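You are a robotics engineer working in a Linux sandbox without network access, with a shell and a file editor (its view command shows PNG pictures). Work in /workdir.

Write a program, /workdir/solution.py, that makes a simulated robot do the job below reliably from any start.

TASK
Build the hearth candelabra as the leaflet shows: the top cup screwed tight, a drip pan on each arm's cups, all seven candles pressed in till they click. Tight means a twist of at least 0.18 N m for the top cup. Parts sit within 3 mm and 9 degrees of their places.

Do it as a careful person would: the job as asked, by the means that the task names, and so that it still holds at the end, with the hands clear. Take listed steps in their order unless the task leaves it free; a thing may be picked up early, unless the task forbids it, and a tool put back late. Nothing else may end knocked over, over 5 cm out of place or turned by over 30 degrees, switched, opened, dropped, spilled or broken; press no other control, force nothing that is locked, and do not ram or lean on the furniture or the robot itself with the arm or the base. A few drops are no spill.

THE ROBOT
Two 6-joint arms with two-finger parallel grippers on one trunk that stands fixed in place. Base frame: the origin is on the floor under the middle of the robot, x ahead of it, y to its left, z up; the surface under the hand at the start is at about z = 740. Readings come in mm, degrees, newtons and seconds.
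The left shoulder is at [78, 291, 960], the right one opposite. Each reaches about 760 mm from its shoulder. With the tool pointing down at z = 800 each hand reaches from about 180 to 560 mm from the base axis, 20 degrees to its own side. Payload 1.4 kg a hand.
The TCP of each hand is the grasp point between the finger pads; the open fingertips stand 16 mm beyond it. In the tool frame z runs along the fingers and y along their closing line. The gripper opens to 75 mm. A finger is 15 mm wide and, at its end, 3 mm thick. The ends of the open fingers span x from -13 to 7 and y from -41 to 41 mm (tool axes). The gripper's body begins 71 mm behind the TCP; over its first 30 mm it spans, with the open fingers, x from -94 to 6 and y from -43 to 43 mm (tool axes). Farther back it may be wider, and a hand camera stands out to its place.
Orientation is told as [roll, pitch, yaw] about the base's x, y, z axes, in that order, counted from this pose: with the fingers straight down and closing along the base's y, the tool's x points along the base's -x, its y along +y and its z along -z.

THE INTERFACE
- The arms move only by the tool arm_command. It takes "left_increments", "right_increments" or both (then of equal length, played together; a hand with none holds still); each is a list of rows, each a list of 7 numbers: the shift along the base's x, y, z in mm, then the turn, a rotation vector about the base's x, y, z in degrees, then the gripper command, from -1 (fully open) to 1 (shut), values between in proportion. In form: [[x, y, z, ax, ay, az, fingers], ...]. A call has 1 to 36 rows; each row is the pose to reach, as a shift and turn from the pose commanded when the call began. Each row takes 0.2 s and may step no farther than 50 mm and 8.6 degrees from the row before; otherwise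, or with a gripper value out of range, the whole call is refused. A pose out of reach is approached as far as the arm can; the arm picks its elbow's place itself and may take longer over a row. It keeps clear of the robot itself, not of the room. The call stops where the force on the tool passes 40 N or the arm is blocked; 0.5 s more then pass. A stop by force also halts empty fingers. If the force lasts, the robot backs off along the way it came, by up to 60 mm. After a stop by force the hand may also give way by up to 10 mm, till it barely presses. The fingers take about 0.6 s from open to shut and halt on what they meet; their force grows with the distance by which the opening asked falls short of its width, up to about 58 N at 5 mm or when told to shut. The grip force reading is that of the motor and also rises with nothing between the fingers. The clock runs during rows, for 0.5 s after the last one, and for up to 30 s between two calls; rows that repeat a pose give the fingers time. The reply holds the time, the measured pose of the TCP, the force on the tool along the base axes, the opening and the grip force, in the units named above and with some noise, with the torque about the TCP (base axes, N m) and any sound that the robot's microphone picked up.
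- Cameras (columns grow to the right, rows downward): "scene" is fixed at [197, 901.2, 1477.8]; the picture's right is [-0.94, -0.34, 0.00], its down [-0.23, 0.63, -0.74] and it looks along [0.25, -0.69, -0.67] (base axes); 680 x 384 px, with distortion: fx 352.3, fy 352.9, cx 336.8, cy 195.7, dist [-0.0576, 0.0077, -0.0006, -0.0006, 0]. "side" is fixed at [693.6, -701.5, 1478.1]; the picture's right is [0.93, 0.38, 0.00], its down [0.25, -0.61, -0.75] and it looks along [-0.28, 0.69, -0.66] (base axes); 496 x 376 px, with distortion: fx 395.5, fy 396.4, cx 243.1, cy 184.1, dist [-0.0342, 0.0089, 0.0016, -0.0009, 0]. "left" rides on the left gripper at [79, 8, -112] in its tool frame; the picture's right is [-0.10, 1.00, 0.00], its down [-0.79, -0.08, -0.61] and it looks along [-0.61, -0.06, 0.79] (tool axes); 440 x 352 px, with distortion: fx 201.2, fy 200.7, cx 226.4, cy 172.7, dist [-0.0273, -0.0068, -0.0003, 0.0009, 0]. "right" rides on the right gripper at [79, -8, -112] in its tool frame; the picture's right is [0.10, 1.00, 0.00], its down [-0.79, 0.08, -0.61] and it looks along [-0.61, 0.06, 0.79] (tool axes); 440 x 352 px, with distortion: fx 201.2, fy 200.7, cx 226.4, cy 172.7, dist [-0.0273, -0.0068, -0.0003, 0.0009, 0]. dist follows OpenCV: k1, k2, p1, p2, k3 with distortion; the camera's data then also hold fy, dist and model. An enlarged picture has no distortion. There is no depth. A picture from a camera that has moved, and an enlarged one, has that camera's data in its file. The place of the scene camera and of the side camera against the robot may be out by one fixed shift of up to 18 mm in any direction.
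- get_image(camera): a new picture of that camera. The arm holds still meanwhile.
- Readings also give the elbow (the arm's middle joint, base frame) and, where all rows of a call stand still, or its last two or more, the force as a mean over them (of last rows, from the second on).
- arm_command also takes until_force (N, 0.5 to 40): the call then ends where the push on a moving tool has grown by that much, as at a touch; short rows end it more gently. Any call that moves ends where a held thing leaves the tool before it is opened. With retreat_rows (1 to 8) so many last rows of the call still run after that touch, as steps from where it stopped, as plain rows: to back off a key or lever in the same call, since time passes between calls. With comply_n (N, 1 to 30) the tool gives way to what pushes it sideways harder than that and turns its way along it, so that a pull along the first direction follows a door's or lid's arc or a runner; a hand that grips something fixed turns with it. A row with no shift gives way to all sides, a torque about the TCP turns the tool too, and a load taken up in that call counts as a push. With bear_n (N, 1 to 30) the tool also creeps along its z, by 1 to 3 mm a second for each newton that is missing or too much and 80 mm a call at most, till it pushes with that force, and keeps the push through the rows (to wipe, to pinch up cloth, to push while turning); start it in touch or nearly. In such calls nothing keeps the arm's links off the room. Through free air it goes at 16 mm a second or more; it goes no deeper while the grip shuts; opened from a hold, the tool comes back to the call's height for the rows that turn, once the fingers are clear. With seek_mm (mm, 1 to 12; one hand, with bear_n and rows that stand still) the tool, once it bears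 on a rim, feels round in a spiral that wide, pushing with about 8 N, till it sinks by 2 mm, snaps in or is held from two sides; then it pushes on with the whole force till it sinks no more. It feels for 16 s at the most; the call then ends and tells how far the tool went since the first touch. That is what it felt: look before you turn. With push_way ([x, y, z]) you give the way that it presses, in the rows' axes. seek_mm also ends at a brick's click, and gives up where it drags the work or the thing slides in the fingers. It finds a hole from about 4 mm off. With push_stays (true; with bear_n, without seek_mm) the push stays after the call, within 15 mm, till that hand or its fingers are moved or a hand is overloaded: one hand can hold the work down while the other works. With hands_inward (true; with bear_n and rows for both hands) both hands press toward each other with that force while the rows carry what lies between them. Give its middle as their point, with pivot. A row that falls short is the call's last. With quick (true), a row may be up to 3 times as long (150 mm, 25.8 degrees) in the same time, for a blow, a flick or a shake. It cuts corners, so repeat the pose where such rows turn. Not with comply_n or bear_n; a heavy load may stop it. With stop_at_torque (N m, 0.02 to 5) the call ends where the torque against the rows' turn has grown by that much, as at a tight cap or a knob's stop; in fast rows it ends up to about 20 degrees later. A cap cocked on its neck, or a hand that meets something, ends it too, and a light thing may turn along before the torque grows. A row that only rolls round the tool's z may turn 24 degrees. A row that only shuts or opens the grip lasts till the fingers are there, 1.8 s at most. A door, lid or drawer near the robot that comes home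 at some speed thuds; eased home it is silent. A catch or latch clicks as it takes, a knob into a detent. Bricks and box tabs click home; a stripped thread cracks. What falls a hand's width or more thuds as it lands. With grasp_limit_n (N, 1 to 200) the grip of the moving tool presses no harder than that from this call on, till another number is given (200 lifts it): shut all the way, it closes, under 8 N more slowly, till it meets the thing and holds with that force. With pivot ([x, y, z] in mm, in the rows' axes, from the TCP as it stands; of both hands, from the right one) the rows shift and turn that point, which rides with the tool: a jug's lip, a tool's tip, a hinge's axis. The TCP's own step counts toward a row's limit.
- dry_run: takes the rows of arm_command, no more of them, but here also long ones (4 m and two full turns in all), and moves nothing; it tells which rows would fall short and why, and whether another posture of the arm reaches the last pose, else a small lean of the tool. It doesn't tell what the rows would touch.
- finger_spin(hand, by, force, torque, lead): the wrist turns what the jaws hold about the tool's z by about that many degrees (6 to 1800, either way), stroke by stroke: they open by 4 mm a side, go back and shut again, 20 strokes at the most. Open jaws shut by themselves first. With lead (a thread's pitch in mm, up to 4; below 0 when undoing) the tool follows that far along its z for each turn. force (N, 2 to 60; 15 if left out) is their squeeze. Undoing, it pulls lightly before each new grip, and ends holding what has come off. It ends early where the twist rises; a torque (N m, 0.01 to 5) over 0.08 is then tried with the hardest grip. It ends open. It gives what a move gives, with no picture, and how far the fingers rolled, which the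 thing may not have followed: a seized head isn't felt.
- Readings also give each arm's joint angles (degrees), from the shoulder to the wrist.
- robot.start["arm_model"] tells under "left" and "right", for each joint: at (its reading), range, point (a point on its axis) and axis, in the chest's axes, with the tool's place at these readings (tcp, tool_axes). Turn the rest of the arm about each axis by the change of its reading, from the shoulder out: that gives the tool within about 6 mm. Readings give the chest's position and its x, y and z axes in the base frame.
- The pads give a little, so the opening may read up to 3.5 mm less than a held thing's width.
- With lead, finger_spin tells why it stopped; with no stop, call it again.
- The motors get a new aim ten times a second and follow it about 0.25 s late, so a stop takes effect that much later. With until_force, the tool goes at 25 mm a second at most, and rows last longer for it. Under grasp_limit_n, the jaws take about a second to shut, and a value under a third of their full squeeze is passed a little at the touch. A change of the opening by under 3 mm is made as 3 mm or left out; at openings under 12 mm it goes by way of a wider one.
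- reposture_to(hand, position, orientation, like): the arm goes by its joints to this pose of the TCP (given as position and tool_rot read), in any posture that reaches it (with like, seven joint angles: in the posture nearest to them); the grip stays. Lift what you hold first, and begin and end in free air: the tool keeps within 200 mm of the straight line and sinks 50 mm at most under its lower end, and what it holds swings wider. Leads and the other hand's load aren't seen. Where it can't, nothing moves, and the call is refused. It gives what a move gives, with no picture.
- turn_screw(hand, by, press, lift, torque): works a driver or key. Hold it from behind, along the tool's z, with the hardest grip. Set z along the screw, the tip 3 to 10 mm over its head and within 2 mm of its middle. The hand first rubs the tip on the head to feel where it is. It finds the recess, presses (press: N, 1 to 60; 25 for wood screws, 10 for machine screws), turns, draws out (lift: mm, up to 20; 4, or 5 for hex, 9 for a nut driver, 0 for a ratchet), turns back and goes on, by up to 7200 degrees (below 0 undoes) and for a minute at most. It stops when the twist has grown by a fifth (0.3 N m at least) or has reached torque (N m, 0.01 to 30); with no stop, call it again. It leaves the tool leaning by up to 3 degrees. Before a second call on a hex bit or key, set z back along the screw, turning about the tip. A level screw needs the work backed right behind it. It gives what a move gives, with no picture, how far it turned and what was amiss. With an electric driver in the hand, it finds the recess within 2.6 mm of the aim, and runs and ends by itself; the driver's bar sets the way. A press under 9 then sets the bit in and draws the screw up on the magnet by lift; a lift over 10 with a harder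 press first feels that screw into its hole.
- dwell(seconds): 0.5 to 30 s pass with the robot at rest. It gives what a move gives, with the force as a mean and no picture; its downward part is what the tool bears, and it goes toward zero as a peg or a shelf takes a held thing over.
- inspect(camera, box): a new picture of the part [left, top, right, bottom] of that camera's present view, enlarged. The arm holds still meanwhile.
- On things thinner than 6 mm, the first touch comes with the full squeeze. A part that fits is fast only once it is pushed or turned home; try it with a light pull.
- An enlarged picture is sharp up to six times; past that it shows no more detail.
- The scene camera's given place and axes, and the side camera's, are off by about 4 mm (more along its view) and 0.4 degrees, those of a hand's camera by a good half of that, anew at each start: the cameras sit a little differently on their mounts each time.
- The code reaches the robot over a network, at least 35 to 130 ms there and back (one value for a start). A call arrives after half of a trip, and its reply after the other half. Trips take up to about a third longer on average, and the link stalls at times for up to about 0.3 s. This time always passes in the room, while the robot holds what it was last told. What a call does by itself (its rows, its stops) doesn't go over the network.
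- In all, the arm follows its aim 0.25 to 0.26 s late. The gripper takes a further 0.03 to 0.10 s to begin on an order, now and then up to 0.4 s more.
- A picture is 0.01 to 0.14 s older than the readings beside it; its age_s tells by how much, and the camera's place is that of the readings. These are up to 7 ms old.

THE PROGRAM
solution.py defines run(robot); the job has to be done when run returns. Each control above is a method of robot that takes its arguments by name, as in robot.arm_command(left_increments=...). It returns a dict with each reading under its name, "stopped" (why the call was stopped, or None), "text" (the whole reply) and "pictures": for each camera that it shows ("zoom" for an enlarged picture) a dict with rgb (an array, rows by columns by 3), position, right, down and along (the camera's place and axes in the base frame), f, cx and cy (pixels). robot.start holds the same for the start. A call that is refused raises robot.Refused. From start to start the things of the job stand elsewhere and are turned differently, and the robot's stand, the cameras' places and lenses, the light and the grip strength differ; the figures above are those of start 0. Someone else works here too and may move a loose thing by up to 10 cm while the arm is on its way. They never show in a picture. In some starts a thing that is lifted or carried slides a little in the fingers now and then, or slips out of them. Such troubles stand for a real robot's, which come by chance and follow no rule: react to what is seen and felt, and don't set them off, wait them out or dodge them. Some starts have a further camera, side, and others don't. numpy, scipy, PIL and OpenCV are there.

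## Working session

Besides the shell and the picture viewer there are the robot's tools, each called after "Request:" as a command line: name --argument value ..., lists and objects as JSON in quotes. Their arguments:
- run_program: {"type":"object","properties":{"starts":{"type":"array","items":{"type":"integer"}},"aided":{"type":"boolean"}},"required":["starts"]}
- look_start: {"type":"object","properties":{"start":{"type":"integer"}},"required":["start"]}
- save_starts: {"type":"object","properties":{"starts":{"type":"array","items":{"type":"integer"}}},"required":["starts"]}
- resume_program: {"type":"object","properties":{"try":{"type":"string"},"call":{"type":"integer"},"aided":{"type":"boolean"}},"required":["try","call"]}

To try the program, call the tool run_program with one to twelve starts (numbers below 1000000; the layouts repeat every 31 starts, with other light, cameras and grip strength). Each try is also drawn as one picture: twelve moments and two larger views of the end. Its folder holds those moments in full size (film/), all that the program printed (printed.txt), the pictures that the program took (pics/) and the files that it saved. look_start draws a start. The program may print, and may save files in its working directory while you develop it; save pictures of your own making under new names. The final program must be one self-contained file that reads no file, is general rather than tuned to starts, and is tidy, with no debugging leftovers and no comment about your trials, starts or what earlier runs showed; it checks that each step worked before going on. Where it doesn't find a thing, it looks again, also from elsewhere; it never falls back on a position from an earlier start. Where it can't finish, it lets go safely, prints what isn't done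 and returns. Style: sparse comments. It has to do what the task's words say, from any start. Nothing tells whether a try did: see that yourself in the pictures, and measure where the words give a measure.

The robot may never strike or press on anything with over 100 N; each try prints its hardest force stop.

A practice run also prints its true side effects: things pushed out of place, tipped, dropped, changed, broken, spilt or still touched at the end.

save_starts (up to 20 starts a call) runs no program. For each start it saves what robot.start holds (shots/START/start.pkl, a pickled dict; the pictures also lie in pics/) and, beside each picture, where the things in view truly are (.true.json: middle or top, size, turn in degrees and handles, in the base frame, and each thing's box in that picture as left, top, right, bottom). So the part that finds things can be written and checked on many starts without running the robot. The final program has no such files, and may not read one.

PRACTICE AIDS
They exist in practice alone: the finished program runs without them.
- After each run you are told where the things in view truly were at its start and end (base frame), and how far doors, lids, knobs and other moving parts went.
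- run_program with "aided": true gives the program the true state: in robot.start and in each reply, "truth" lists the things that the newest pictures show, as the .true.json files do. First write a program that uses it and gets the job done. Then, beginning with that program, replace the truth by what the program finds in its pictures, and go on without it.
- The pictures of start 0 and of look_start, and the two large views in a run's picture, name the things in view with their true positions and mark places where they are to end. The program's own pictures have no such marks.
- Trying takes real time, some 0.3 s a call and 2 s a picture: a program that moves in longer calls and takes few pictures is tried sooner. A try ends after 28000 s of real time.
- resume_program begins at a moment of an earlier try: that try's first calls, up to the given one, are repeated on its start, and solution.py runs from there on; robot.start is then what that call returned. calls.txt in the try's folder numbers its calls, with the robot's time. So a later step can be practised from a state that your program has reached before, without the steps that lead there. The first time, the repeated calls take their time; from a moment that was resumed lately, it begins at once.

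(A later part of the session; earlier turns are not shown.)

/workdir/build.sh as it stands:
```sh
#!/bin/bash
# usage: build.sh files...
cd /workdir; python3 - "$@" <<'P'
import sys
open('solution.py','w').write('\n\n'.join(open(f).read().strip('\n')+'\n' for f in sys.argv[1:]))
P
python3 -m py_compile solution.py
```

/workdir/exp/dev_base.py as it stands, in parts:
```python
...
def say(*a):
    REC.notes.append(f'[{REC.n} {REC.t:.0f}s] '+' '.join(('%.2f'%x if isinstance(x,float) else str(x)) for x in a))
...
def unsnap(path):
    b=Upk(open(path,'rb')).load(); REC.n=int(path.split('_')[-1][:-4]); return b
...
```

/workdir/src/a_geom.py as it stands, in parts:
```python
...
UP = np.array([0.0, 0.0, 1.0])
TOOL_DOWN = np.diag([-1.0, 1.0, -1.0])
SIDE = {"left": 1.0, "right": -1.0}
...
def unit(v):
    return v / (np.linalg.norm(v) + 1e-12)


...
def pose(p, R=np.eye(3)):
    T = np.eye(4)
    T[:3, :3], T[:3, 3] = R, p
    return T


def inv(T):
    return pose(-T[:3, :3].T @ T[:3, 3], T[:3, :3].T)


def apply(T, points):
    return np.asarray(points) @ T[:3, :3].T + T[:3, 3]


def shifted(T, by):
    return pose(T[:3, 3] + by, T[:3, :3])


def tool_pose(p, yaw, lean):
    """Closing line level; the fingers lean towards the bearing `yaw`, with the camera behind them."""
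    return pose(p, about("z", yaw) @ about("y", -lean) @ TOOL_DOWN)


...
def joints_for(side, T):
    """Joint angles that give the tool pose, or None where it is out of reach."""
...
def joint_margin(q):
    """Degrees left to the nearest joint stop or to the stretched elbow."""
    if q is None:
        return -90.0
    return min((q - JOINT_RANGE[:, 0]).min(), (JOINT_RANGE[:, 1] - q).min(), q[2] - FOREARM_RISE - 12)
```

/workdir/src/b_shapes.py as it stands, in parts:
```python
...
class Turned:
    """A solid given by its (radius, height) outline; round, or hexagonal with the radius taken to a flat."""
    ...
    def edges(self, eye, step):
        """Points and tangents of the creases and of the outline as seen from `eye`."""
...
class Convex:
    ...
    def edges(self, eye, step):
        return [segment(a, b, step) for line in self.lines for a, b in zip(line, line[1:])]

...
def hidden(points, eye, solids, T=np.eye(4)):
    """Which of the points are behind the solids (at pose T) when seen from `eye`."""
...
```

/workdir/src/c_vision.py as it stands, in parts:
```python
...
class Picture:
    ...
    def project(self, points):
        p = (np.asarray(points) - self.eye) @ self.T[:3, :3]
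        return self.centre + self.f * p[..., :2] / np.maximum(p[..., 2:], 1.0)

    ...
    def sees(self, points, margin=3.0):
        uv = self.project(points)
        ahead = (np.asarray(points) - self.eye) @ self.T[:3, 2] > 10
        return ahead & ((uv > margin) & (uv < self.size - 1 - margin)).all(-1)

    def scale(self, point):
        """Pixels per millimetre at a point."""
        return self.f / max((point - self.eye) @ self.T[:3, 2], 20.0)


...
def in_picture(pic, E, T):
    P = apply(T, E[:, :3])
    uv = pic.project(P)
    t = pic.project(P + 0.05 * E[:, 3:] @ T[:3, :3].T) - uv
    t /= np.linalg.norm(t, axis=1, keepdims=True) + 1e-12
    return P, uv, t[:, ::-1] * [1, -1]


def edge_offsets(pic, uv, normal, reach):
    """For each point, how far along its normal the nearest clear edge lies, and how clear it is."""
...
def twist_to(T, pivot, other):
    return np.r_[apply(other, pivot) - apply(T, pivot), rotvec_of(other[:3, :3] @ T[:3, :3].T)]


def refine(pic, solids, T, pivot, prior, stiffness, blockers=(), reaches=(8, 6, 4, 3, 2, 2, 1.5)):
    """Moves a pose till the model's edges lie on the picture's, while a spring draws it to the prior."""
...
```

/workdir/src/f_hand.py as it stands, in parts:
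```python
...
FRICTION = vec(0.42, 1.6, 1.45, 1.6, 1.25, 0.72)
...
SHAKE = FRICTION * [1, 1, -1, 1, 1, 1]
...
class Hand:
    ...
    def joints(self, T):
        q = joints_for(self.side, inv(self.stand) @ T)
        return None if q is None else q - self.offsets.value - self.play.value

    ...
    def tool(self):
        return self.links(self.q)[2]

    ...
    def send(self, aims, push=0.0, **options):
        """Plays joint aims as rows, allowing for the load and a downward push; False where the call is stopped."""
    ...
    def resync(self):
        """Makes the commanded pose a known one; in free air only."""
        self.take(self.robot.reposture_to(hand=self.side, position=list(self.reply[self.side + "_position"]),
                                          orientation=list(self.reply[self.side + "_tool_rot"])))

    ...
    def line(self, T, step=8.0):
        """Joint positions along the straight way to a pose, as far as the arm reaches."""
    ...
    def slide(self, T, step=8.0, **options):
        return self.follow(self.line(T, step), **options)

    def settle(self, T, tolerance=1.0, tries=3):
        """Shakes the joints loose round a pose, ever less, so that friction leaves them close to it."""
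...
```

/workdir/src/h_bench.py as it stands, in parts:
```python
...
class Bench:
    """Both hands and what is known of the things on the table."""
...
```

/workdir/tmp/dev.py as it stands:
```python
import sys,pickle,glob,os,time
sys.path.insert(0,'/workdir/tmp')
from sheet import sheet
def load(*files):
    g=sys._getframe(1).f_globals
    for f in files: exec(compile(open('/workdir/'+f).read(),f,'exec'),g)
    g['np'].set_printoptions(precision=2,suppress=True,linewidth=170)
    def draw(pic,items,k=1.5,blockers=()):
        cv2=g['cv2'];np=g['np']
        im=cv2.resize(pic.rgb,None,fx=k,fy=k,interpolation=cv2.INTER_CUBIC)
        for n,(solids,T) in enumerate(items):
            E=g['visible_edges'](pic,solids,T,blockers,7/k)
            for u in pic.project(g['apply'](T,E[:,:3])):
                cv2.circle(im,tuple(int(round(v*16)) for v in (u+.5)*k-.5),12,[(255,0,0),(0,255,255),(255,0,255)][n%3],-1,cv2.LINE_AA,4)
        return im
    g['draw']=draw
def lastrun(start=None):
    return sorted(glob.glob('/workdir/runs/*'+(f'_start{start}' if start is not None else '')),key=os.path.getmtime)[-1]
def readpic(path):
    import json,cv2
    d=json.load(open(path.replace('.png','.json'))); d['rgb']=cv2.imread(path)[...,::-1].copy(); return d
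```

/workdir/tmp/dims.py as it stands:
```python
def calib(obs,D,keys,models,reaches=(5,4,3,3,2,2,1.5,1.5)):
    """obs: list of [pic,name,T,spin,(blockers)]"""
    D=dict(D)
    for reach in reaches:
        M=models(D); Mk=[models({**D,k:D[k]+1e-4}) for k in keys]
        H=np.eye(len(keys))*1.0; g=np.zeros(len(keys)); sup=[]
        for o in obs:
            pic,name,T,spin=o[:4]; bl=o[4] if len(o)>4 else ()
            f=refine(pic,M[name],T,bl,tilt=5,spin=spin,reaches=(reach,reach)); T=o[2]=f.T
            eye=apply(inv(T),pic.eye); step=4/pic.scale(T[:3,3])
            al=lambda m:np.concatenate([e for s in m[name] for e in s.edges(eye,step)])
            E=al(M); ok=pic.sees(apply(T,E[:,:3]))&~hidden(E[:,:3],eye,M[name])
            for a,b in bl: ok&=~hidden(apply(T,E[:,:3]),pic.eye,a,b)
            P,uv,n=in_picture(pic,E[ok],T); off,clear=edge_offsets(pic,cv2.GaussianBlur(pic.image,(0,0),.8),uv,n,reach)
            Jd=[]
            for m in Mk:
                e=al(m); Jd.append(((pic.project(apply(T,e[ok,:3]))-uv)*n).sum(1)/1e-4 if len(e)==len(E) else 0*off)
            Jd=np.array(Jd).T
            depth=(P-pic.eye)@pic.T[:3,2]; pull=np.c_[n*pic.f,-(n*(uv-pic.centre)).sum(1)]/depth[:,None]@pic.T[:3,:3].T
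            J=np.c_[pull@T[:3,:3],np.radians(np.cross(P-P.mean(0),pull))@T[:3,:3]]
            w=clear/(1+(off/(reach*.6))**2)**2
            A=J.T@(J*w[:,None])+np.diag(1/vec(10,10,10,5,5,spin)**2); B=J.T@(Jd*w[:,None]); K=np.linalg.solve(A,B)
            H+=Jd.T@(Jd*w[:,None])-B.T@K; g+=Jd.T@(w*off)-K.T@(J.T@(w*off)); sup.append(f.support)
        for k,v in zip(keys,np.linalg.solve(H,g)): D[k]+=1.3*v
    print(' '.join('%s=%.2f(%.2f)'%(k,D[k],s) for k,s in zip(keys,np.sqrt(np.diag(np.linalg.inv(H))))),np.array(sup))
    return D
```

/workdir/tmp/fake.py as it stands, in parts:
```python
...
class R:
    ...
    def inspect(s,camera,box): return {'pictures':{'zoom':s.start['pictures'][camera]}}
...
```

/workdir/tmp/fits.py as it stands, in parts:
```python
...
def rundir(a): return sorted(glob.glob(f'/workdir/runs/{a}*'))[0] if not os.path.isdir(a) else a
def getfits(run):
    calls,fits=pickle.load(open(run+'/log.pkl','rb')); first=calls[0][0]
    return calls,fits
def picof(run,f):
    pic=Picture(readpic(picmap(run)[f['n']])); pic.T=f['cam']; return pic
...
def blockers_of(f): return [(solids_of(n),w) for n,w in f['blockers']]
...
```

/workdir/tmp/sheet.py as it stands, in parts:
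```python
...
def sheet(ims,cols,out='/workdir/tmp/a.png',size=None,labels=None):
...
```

View /workdir/tmp/a.png

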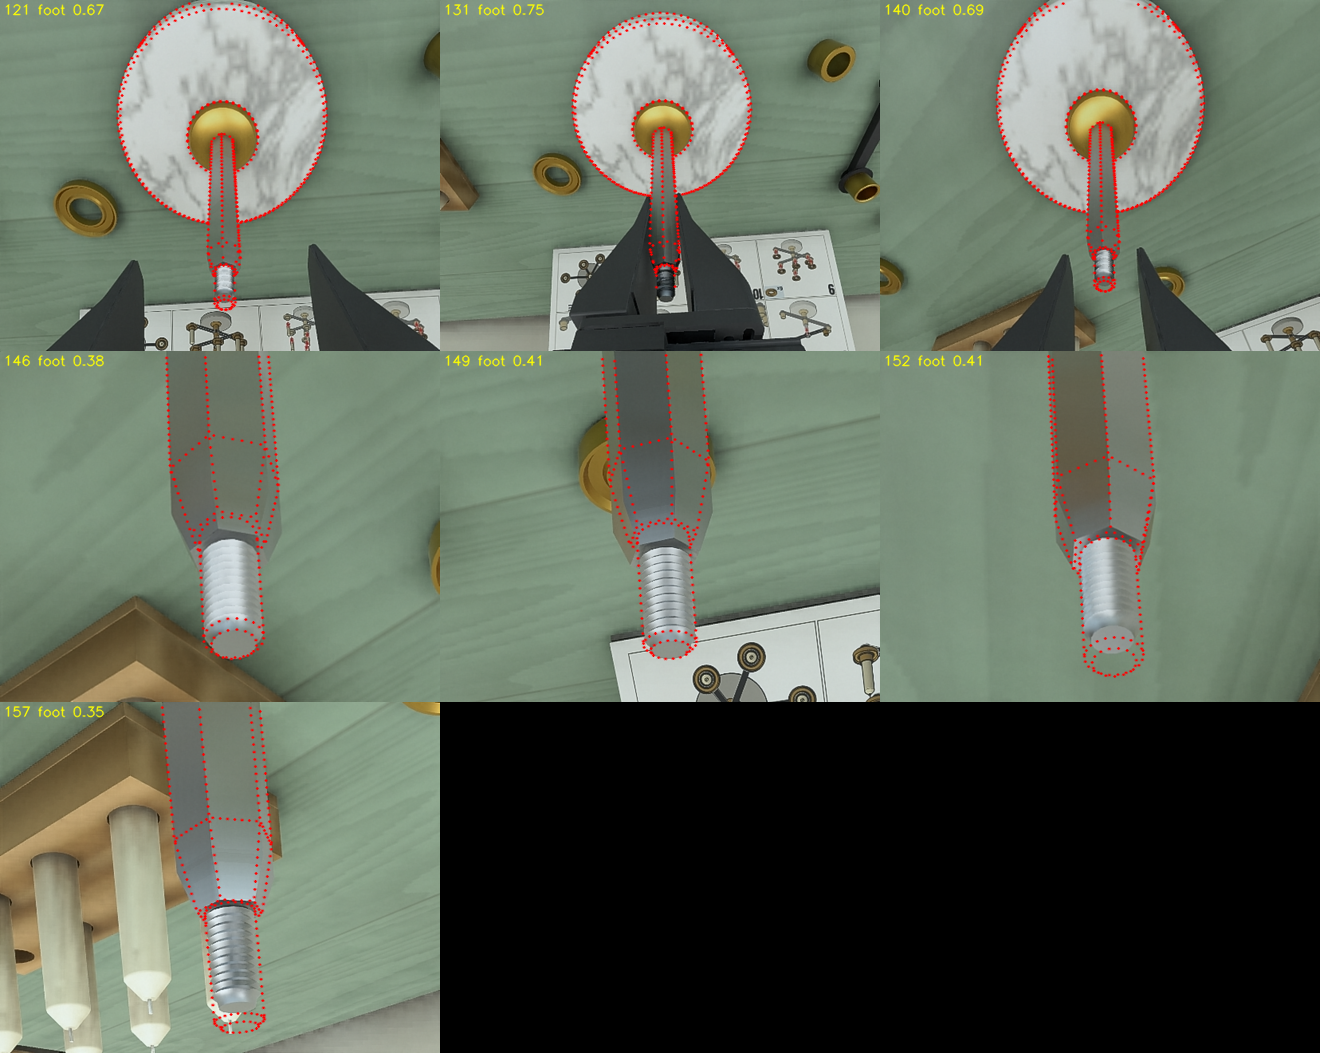

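```bash
cd /workdir
python3 - <<'P'
import pickle,numpy as np,glob
np.set_printoptions(precision=2,suppress=True,linewidth=170)
for r in ('006_start0','006_start31'):
    A=pickle.load(open(f'runs/{r}/out.pkl','rb'))['stair']
    print(r)
    for j in range(6): print(' '.join('%5.2f'%v for v in (A[:,j]-A[:,6+j])[:30]*(-1 if j==2 else 1)))
P
```

```text
006_start0
 0.43  0.49  0.39  0.52  0.47  0.43  0.30  0.31  0.29  0.41  0.09 -0.01 -0.23 -0.34 -0.34 -0.56 -0.51 -0.22 -0.43 -0.47 -0.44 -0.57 -0.52 -0.29 -0.44 -0.53 -0.33 -0.52 -0.39 -0.32
 1.18  1.28  1.45  1.27  1.39  1.12  1.04  1.20  1.35  1.10  0.77  0.50  0.20 -0.03 -0.32 -0.60 -0.91 -1.15 -1.44 -1.70 -1.70 -1.92 -1.88 -1.87 -1.96 -1.82 -1.48 -1.84 -1.93 -1.73
 1.07  1.24  1.52  1.51  1.60  1.17  1.26  1.30  1.53  1.27  0.93  0.63  0.29  0.09 -0.20 -0.48 -0.76 -0.98 -1.26 -1.16 -1.33 -1.52 -1.47 -1.35 -1.35 -1.26 -0.70 -1.10 -1.34 -1.11
-1.48 -1.21 -0.90 -0.62 -0.26 -0.03  0.25  0.52  0.79  1.18  0.87  0.54  0.19  0.03 -0.27 -0.56 -0.83 -1.11 -1.40 -1.64 -1.80 -2.09 -1.98 -1.77 -1.80 -1.78 -1.26 -1.54 -1.59 -1.58
-0.79 -0.48 -0.21 -0.03  0.26  0.52  0.79  1.04  1.28  1.32  1.03  0.76  0.46  0.30 -0.00 -0.20 -0.49 -0.73 -1.00 -1.07 -1.18 -1.01 -1.08 -1.31 -1.26 -1.08 -1.27 -1.07 -1.28 -1.38
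-0.37 -0.03  0.18  0.45  0.70  0.56  0.79  0.61  0.74  0.54  0.26  0.06 -0.22 -0.42 -0.72 -0.72 -0.68 -0.79 -0.69 -0.57 -0.62 -0.70 -0.67 -0.82 -0.69 -0.54 -0.66 -0.69 -0.84 -0.94
006_start31
 0.16  0.36  0.47  0.39  0.32  0.34  0.34  0.52  0.31  0.52  0.22 -0.05 -0.15 -0.33 -0.37 -0.35 -0.19 -0.36 -0.34 -0.30 -0.48 -0.38 -0.54 -0.30 -0.42 -0.30 -0.41 -0.25 -0.16 -0.48
 1.18  1.17  1.44  1.14  0.89  1.17  1.38  1.24  1.35  1.39  0.99  0.69  0.49  0.18 -0.09 -0.37 -0.68 -0.97 -1.17 -1.48 -1.63 -1.75 -1.65 -1.88 -1.31 -1.67 -1.65 -1.83 -1.88 -1.92
 1.27  1.44  1.66  1.29  1.10  1.36  1.65  1.44  1.62  1.63  1.03  0.73  0.56  0.24 -0.06 -0.30 -0.59 -0.94 -0.73 -0.86 -0.70 -0.90 -0.96 -1.19 -0.49 -0.84 -0.88 -1.07 -1.20 -1.16
-0.84 -0.56 -0.29  0.05  0.21  0.49  0.89  1.12  1.38  1.64  1.15  0.85  0.67  0.37  0.03 -0.21 -0.48 -0.84 -1.03 -1.35 -1.35 -1.44 -1.60 -1.71 -1.18 -1.28 -1.38 -1.49 -1.59 -1.66
 1.13  1.39  1.20  1.30  1.35  1.35  1.35  1.04  1.24  1.05  0.75  0.57  0.27 -0.04 -0.19 -0.47 -0.80 -1.04 -1.19 -1.52 -1.13 -1.10 -1.14 -1.28 -1.35 -1.48 -1.22 -1.42 -1.53 -1.10
 0.54  0.75  0.76  0.76  0.93  0.93  0.94  0.60  0.62  0.63  0.32  0.10 -0.20 -0.53 -0.69 -0.91 -0.70 -0.84 -0.68 -0.73 -0.77 -0.69 -0.56 -0.71 -0.72 -0.86 -0.77 -0.85 -0.97 -0.68
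```

```bash
cd /workdir && cat > exp/e7.py <<'P'
def main(robot):
    b=Bench(robot); L,R=b.hands; h=L if robot.start['left_position'][0]>301.5 and robot.start['left_position'][1]<160 and abs(robot.start['left_position'][2]-967.5)<.2 else R
    h.resync(); s=SIDE[h.side]; rng=np.random.default_rng(1); out={}
    def ff(scale,step,rest=2):
        def f(T):
            path=np.array([h.q,*h.line(T,step)]); lead=scale*FRICTION*np.clip(np.diff(path,axis=0)/0.02,-1,1); aims=list(path[1:]+lead)
            h.send(aims+[aims[-1]]*rest+[path[-1]])
        return f
    def dith(amp,step,tail):
        def f(T):
            path=h.line(T,step); n=len(path)+len(path)%2; path=path+[path[-1]]*(n-len(path))
            k=np.repeat((-1.0)**np.arange(n//2+len(tail)),2)*np.r_[[amp]*n,np.repeat(tail,2)]
            h.send([q+a*SHAKE for q,a in zip(path+[path[-1]]*(2*len(tail)),k)]+[path[-1]])
        return f
    M={'ff1':ff(1,3),'ff.8':ff(.8,3),'ff.8slow':ff(.8,1,3),'ff.6':ff(.6,3),'d1.0':dith(1.0,1,[1,.9,.8]),'d1.2':dith(1.2,1,[1.1,1,.9,.8]),'d1.0no':dith(1.0,1,[]),'d.85':dith(.85,1,[.85,.85,.7])}
    for i in range(8):
        T=tool_pose((rng.uniform(300,400),s*rng.uniform(330,450),rng.uniform(880,980)),rng.uniform(-60,60),rng.uniform(-5,35))
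        if joint_margin(h.joints(T))<5: T=tool_pose(T[:3,3],0,20)
        h.slide(T,25)
        for k,m in M.items():
            h.settle(T,1,2); T1=shifted(h.tool,-UP*(8 if i%2 else 16)); e0=h.q-h.joints(T); m(T1); out.setdefault(k,[]).append(np.r_[h.q-h.joints(T1),h.tool[:3,3]-T1[:3,3],e0])
    for k,v in out.items():
        v=np.array(v); say(k,'mean',v.mean(0)[:9],'sd',v.std(0)[:9])
    say('settle',np.concatenate([np.array(v)[:,9:] for v in out.values()]).std(0))
P
./build.sh src/[a-h]*.py exp/dev_base.py exp/e7.py
```

```text
(no output)
```

Request:
run_program --starts '[0,5]' --aided true

```text
start 0: the program ran to its end; ended at 663 s after 173 calls; force stops 0; side effects: none; picture: runs/011_start0/film.png
truly, at the start (base frame, mm): candelabra foot middle [483.0, 116.0, 827.0], turned 91.0 degrees; brass sleeve middle [242.0, 247.0, 754.0], turned 20.0 degrees; long iron arm middle [515.0, 433.0, 760.0], turned 0.0 degrees; brass sleeve middle [450.0, 263.0, 754.0], turned 71.0 degrees; medium iron arm middle [473.0, 339.0, 760.0], turned 1.0 degrees; brass sleeve middle [359.0, 53.0, 754.0], turned 158.0 degrees; short iron arm middle [344.0, 578.0, 760.0], turned 23.0 degrees; drip pan middle [281.0, 10.0, 745.0], turned 154.0 degrees; drip pan middle [430.0, -53.0, 745.0], turned 163.0 degrees; drip pan middle [343.0, -252.0, 745.0], turned 151.0 degrees; drip pan middle [391.0, 239.0, 745.0], turned 92.0 degrees; drip pan middle [356.0, -400.0, 745.0], turned 13.0 degrees; drip pan middle [542.0, -8.0, 745.0], turned -50.0 degrees; top cup middle [325.0, 203.0, 756.0], turned -78.0 degrees; dinner candle middle [490.0, -135.0, 794.0], turned -94.0 degrees; dinner candle middle [486.0, -187.0, 794.0], turned -94.0 degrees
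truly, at the end (base frame, mm): candelabra foot middle [483.0, 116.0, 827.0], turned 91.0 degrees; brass sleeve middle [242.0, 247.0, 754.0], turned 20.0 degrees; long iron arm middle [515.0, 433.0, 760.0], turned 0.0 degrees; brass sleeve middle [450.0, 263.0, 754.0], turned 71.0 degrees; medium iron arm middle [473.0, 339.0, 760.0], turned 1.0 degrees; brass sleeve middle [359.0, 53.0, 754.0], turned 158.0 degrees; short iron arm middle [344.0, 578.0, 760.0], turned 23.0 degrees; drip pan middle [281.0, 10.0, 745.0], turned 154.0 degrees; drip pan middle [430.0, -53.0, 745.0], turned 163.0 degrees; drip pan middle [343.0, -252.0, 745.0], turned 151.0 degrees; drip pan middle [391.0, 239.0, 745.0], turned 92.0 degrees; drip pan middle [356.0, -400.0, 745.0], turned 13.0 degrees; drip pan middle [542.0, -8.0, 745.0], turned -50.0 degrees; top cup middle [325.0, 203.0, 756.0], turned -78.0 degrees; dinner candle middle [490.0, -135.0, 794.0], turned -94.0 degrees; dinner candle middle [486.0, -187.0, 794.0], turned -94.0 degrees
calls 173 real 295 cpu 1

start 5: the program ran to its end; ended at 622 s after 166 calls; force stops 0; side effects: none; picture: runs/011_start5/film.png
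truly, at the start (base frame, mm): candelabra foot middle [496.0, 47.0, 827.0], turned -94.0 degrees; brass sleeve middle [307.0, 236.0, 754.0], turned 177.0 degrees; long iron arm middle [496.0, 308.0, 760.0], turned 18.0 degrees; brass sleeve middle [665.0, 49.0, 754.0], turned 74.0 degrees; medium iron arm middle [494.0, 199.0, 760.0], turned -3.0 degrees; brass sleeve middle [615.0, -87.0, 754.0], turned 147.0 degrees; short iron arm middle [507.0, 519.0, 760.0], turned 176.0 degrees; drip pan middle [417.0, -187.0, 745.0], turned -71.0 degrees; drip pan middle [355.0, -75.0, 745.0], turned 166.0 degrees; drip pan middle [388.0, -483.0, 745.0], turned -134.0 degrees; drip pan middle [669.0, -334.0, 745.0], turned -107.0 degrees; drip pan middle [442.0, -81.0, 745.0], turned -105.0 degrees; drip pan middle [443.0, -353.0, 745.0], turned -137.0 degrees; top cup middle [371.0, 116.0, 756.0], turned 88.0 degrees; dinner candle middle [536.0, -165.0, 794.0], turned -93.0 degrees; dinner candle middle [533.0, -217.0, 794.0], turned -93.0 degrees
truly, at the end (base frame, mm): candelabra foot middle [496.0, 47.0, 827.0], turned -94.0 degrees; brass sleeve middle [307.0, 236.0, 754.0], turned 177.0 degrees; long iron arm middle [496.0, 308.0, 760.0], turned 18.0 degrees; brass sleeve middle [665.0, 49.0, 754.0], turned 74.0 degrees; medium iron arm middle [494.0, 199.0, 760.0], turned -3.0 degrees; brass sleeve middle [615.0, -87.0, 754.0], turned 147.0 degrees; short iron arm middle [507.0, 519.0, 760.0], turned 176.0 degrees; drip pan middle [417.0, -187.0, 745.0], turned -71.0 degrees; drip pan middle [355.0, -75.0, 745.0], turned 166.0 degrees; drip pan middle [388.0, -483.0, 745.0], turned -134.0 degrees; drip pan middle [669.0, -334.0, 745.0], turned -107.0 degrees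; drip pan middle [442.0, -81.0, 745.0], turned -105.0 degrees; drip pan middle [443.0, -353.0, 745.0], turned -137.0 degrees; top cup middle [371.0, 116.0, 756.0], turned 88.0 degrees; dinner candle middle [536.0, -165.0, 794.0], turned -93.0 degrees; dinner candle middle [533.0, -217.0, 794.0], turned -93.0 degrees
calls 166 real 283 cpu 1
```

```bash
cd /workdir && cat runs/011_start*/notes.txt | cut -c1-200
```

```text
[173 663s] ff1 mean [ 0.02  0.35  0.18 -0.1   0.01  0.01 -0.92 -0.01 -2.61] sd [0.06 0.17 0.15 0.08 0.04 0.06 0.45 0.31 0.84]
[173 663s] ff.8 mean [ 0.03 -0.09  0.11  0.16  0.02  0.01 -1.2  -0.06 -0.02] sd [0.08 0.17 0.13 0.24 0.03 0.02 0.63 0.43 0.75]
[173 663s] ff.8slow mean [-0.03 -0.05  0.14  0.05  0.02  0.01 -0.82 -0.3  -0.25] sd [0.06 0.22 0.1  0.16 0.05 0.06 0.39 0.35 0.99]
[173 663s] ff.6 mean [-0.   -0.2  -0.35  0.57 -0.01 -0.03 -0.34 -0.03  2.53] sd [0.04 0.11 0.15 0.12 0.03 0.04 0.66 0.35 0.83]
[173 663s] d1.0 mean [-0.    0.05  0.08  0.16 -0.04 -0.06 -1.05 -0.39 -0.51] sd [0.1  0.17 0.14 0.17 0.07 0.1  0.92 0.4  1.06]
[173 663s] d1.2 mean [ 0.01  0.05  0.05  0.12  0.01  0.06 -0.8  -0.16 -0.52] sd [0.1  0.09 0.12 0.13 0.08 0.08 0.6  0.35 0.51]
[173 663s] d1.0no mean [ 0.03  0.19 -0.16  0.63  0.02  0.04 -1.94 -0.29 -0.3 ] sd [0.11 0.24 0.19 0.19 0.06 0.08 0.75 0.56 1.77]
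[173 663s] d.85 mean [-0.   -0.1  -0.02  0.34  0.01 -0.01 -1.15 -0.27  0.62] sd [0.06 0.26 0.26 0.21 0.04 0.07 0.45 0.44 0.9 ]
[173 663s] settle [0.07 0.14 0.18 0.17 0.08 0.11]
[166 622s] ff1 mean [-0.03  0.2   0.25 -0.25  0.01  0.04 -0.51 -0.08 -2.03] sd [0.09 0.21 0.18 0.16 0.04 0.06 0.38 0.5  0.7 ]
[166 622s] ff.8 mean [ 0.02 -0.11  0.02  0.01 -0.02  0.02 -0.04  0.04  0.51] sd [0.08 0.18 0.19 0.17 0.05 0.05 0.4  0.34 0.96]
[166 622s] ff.8slow mean [-0.02 -0.16  0.17 -0.13  0.01  0.02 -0.21 -0.06  0.14] sd [0.09 0.13 0.22 0.17 0.06 0.07 0.65 0.37 1.01]
[166 622s] ff.6 mean [-0.03 -0.24 -0.37  0.44  0.03  0.03  0.31 -0.17  2.78] sd [0.07 0.16 0.15 0.16 0.05 0.05 0.37 0.33 0.95]
[166 622s] d1.0 mean [-0.01 -0.06 -0.02  0.01 -0.02  0.    0.12 -0.18  0.41] sd [0.09 0.13 0.3  0.17 0.07 0.05 0.92 0.72 1.17]
[166 622s] d1.2 mean [-0.03 -0.03 -0.19  0.11  0.01  0.04  0.58 -0.26  0.9 ] sd [0.13 0.08 0.24 0.17 0.05 0.15 0.82 0.73 1.02]
[166 622s] d1.0no mean [ 0.01  0.02 -0.46  0.43  0.09  0.04  0.66  0.05  1.71] sd [0.07 0.18 0.23 0.15 0.07 0.09 1.04 0.5  1.12]
[166 622s] d.85 mean [ 0.04 -0.16 -0.03  0.09  0.03 -0.01 -0.    0.33  0.96] sd [0.05 0.21 0.11 0.1  0.1  0.06 0.4  0.14 1.01]
[166 622s] settle [0.07 0.13 0.15 0.11 0.09 0.09]
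```

```bash
cd /workdir && cat > tmp/calls.py <<'P'
from fits import *
run=rundir(sys.argv[1]); calls,fits=getfits(run); a,b=int(sys.argv[2]),int(sys.argv[3])
for n,name,k,r in calls:
    if a<=n<=b and 't' in r and 'left_position' in r:
        h='left' if 'left_increments' in k or k.get('hand')=='left' else 'right'
        rows=k.get(h+'_increments',[[0]*7])
        T=pose(r[h+'_position'],Rotation.from_euler('xyz',r[h+'_tool_rot'],degrees=True).as_matrix()@TOOL_DOWN)
        print(n,name[:6],h[0],len(rows),np.array(rows[-1][:3]).round(1),'p',r[h+'_position'],'q',joints_for(h,T).round(1),'F',r[h+'_contact_force'],'w',r[h+'_gripper_width'],r['stopped'] or '',{x:y for x,y in k.items() if 'incr' not in x and x!='quick'} or '')
P
cd tmp && python3 calls.py 010 46 61; python3 calls.py 010 113 118
```

```text
46 arm_co l 17 [  1.1  -0.  -15.4] p [359.1, 59.5, 787.8] q [-39.5  47.4  83.1  52.4   0.4  -5.1] F [0.6, -0.8, -0.5] w 41.0  
47 arm_co l 17 [ 1.2 -0.6  0.4] p [360.1, 60.1, 787.2] q [-39.4  47.3  83.3  52.1   0.3  -5.4] F [1.1, -0.4, 0.4] w 41.0  
48 arm_co l 17 [ 0.7 -0.9  0.7] p [361.0, 58.9, 787.7] q [-39.4  47.3  83.1  52.    0.3  -5.2] F [-1.1, 0.0, 0.1] w 41.0  
49 arm_co l 10 [  0.4  -0.6 -24.6] p [361.9, 57.7, 765.0] q [-39.5  49.8  84.2  48.1   0.5  -5.2] F [0.6, -1.1, 0.2] w 41.0  
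50 arm_co l 17 [ 0. -0. -0.] p [361.4, 58.3, 764.4] q [-39.6  49.9  84.2  48.1   0.6  -5.4] F [-0.3, 0.9, -0.1] w 41.0  
51 arm_co l 3 [0 0 0] p [361.6, 58.3, 764.4] q [-39.6  49.8  84.3  48.    0.6  -5.4] F [0.6, -0.9, 0.2] w 23.8  
52 arm_co l 12 [ 0.1  0.4 42. ] p [364.6, 55.4, 803.9] q [-39.6  45.8  81.5  54.1   0.6  -5.4] F [1.5, -0.8, -1.4] w 23.8  
54 arm_co l 33 [-114.4  309.5  -13.3] p [246.6, 364.9, 795.1] q [ 19.4  12.2 138.4  31.1   1.1   4.9] F [-1.1, 0.0, -0.3] w 23.8  
55 arm_co l 17 [  0.1  -0.1 -15. ] p [248.7, 365.5, 780.0] q [ 19.5  15.7 138.8  27.3   0.9   4.7] F [0.7, 0.6, -0.6] w 23.8  
56 arm_co l 17 [-1.2 -0.7 -0.8] p [246.6, 364.5, 778.2] q [ 19.3  16.1 139.   27.2   1.    4.9] F [0.0, -0.8, -0.6] w 23.8  
57 arm_co l 9 [ -0.2  -0.3 -16.4] p [241.1, 362.4, 763.0] q [ 19.2  19.3 140.3  23.6   1.    4.9] F [-0.1, -0.5, 2.9] w 23.8  
58 arm_co l 3 [-4.9 -1.5  0.4] p [240.9, 362.1, 763.1] q [ 19.2  19.3 140.3  23.7   1.    4.9] F [-0.8, 0.4, 0.7] w 23.8  
59 arm_co l 3 [0 0 0] p [240.9, 362.3, 763.1] q [ 19.2  19.3 140.3  23.7   1.    4.9] F [-0.3, -0.5, -0.4] w 40.8  
60 arm_co l 9 [-0.3  0.  40. ] p [247.2, 365.0, 805.8] q [ 19.4  10.5 137.2  34.2   1.    4.9] F [0.8, 0.1, 1.0] w 40.8  
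113 arm_co l 17 [ -0.  -0. -15.] p [243.4, 459.9, 774.8] q [ 40.1  24.4 127.4  30.7   0.5  -3.7] F [0.4, -0.6, -0.6] w 50.5  
114 arm_co l 9 [ -0.   -0.1 -17.1] p [239.3, 455.9, 759.5] q [ 40.   26.9 128.8  27.6   0.5  -3.6] F [-0.4, -1.0, 1.9] w 50.5  
115 arm_co l 3 [-3.9 -3.8  1.3] p [239.0, 455.9, 759.6] q [ 40.   26.9 128.7  27.7   0.5  -3.6] F [0.3, -0.6, -0.5] w 50.5  
116 arm_co l 3 [0 0 0] p [239.3, 455.6, 759.7] q [ 39.9  26.9 128.7  27.8   0.5  -3.5] F [-0.1, 0.7, 0.4] w 68.5  
117 arm_co l 9 [ 0.  -0.1 40.1] p [244.3, 460.0, 802.3] q [ 40.   19.8 125.6  36.9   0.5  -3.5] F [0.3, 0.2, -0.3] w 68.5  
```

```bash
cd /workdir && cat > tmp/cal.py <<'P'
"""dimension calibration from logged fits"""
from fits import *
def gather(runs,name,least=.3,test=lambda f,pic:True):
    obs=[]
    for r in runs:
        run=rundir(r); _,fits=getfits(run)
        for f in fits:
            if f['name']==name and f['support']>least:
                pic=picof(run,f)
                if test(f,pic): obs.append(dict(f,pic=pic,bl=blockers_of(f),run=r))
    return obs
def calib(obs,model,D,keys,reaches=(6,5,4,3,3,2,2,1.5,1.5),inflate=1.0,start='T'):
    D=dict(D); keys=keys.split()
    for o in obs: o['C']=o[start]
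    for reach in reaches:
        M=model(**D); Mk=[model(**{**D,k:D[k]+1e-4}) for k in keys]
        H=np.eye(len(keys))*.5; g=np.zeros(len(keys)); sup=[]
        for o in obs:
            pic=o['pic']; S=np.linalg.inv(o['spread']*inflate+np.eye(6)*.01)
            f=refine(pic,M,o['C'],o['pivot'],o['T0'],S,o['bl'],(reach,reach)); T=o['C']=f.T; sup.append(f.support)
            eye=apply(inv(T),pic.eye); step=4/pic.scale(apply(T,o['pivot']))
            al=lambda m:np.concatenate([e for s in m for e in s.edges(eye,step)])
            E=al(M); ok=pic.sees(apply(T,E[:,:3]))&~hidden(E[:,:3],eye,M)
            for a,b in o['bl']: ok&=~hidden(apply(T,E[:,:3]),pic.eye,a,b)
            if ok.sum()<20: continue
            P,uv,n=in_picture(pic,E[ok],T); off,clear=edge_offsets(pic,uv,n,reach); Jd=[]
            for m in Mk:
                e=al(m); Jd.append(((pic.project(apply(T,e[ok,:3]))-uv)*n).sum(1)/1e-4 if len(e)==len(E) else 0*off)
            Jd=np.array(Jd).T; Jd[np.abs(Jd)>100]=0
            depth=(P-pic.eye)@pic.T[:3,2]; pull=np.c_[n*pic.f,-(n*(uv-pic.centre)).sum(1)]/depth[:,None]@pic.T[:3,:3].T
            J=np.c_[pull,np.radians(np.cross(P-apply(T,o['pivot']),pull))]
            w=clear/(1+(off/(reach*.6))**2)**2/reach**2
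            A=J.T@(J*w[:,None])+S; B=J.T@(Jd*w[:,None]); K=np.linalg.solve(A,B)
            H+=Jd.T@(Jd*w[:,None])-B.T@K; g+=Jd.T@(w*off)-K.T@(J.T@(w*off)+S@twist_to(T,o['pivot'],o['T0']))
        for k,v in zip(keys,np.linalg.solve(H,g)): D[k]+=1.3*v
    print(' '.join('%s=%.2f(%.2f)'%(k,D[k],s) for k,s in zip(keys,np.sqrt(np.diag(np.linalg.inv(H))))),'support',np.array(sup))
    print('along view',np.array([twist_to(o['T0'],o['pivot'],o['C'])[:3]@unit(apply(o['C'],o['pivot'])-o['pic'].eye) for o in obs]).round(1))
    return D
def show(obs,M,k=1.5,cols=2): sheet([draw(o['pic'],[(M,o['C'])],k,o['bl']) for o in obs],cols,labels=[o['n'] for o in obs])
P
cat > tmp/c1.py <<'P'
from cal import *
def foot(R=70,c0=1.5,h=25,c=2,o=24,oh=1.5,rz=33,a=7,z0=153,z1=159,t=5,s=3.8,top=174,sc=1.2):
    return [Turned([(0,0),(R-c0,0),(R,c0),(R,h-c),(R-c,h),(0,h)]),Turned([(0,h),(o,h),(o,h+oh),(12,rz),(0,rz)],plain=(3,)),
     Turned([(0,rz),(a,rz),(a,z0),(t,z1),(0,z1)],hexagon=True),Turned([(0,z1),(s,z1),(s,top-sc),(s-sc,top),(0,top)])]
import inspect
D={k:v.default for k,v in inspect.signature(foot).parameters.items()}
obs=gather(['009','010'],'foot')
D=calib(obs,foot,D,'c0 h c o oh rz a z0 z1 t s sc',reaches=(10,8,8,6,6,5,4,3,3,2,2,1.5,1.5),start='T0')
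show([obs[i] for i in(2,4,7,8,9,10)],foot(**D),1.3,3)
P
cd tmp && python3 c1.py
```

```text
c0=2.76(0.34) h=25.66(0.22) c=0.09(0.05) o=23.83(0.05) oh=1.78(0.18) rz=34.98(0.45) a=6.99(0.02) z0=153.02(0.12) z1=159.06(0.06) t=4.84(0.03) s=3.91(0.02) sc=0.96(0.04) support [0.8  0.77 0.8  0.87 0.85 0.87 0.87 0.55 0.62 0.6  0.5 ]
along view [ 4.2 -1.7  2.2  1.1  0.7  1.5 -0.5  1.1  0.9  0.9  1.3]
```

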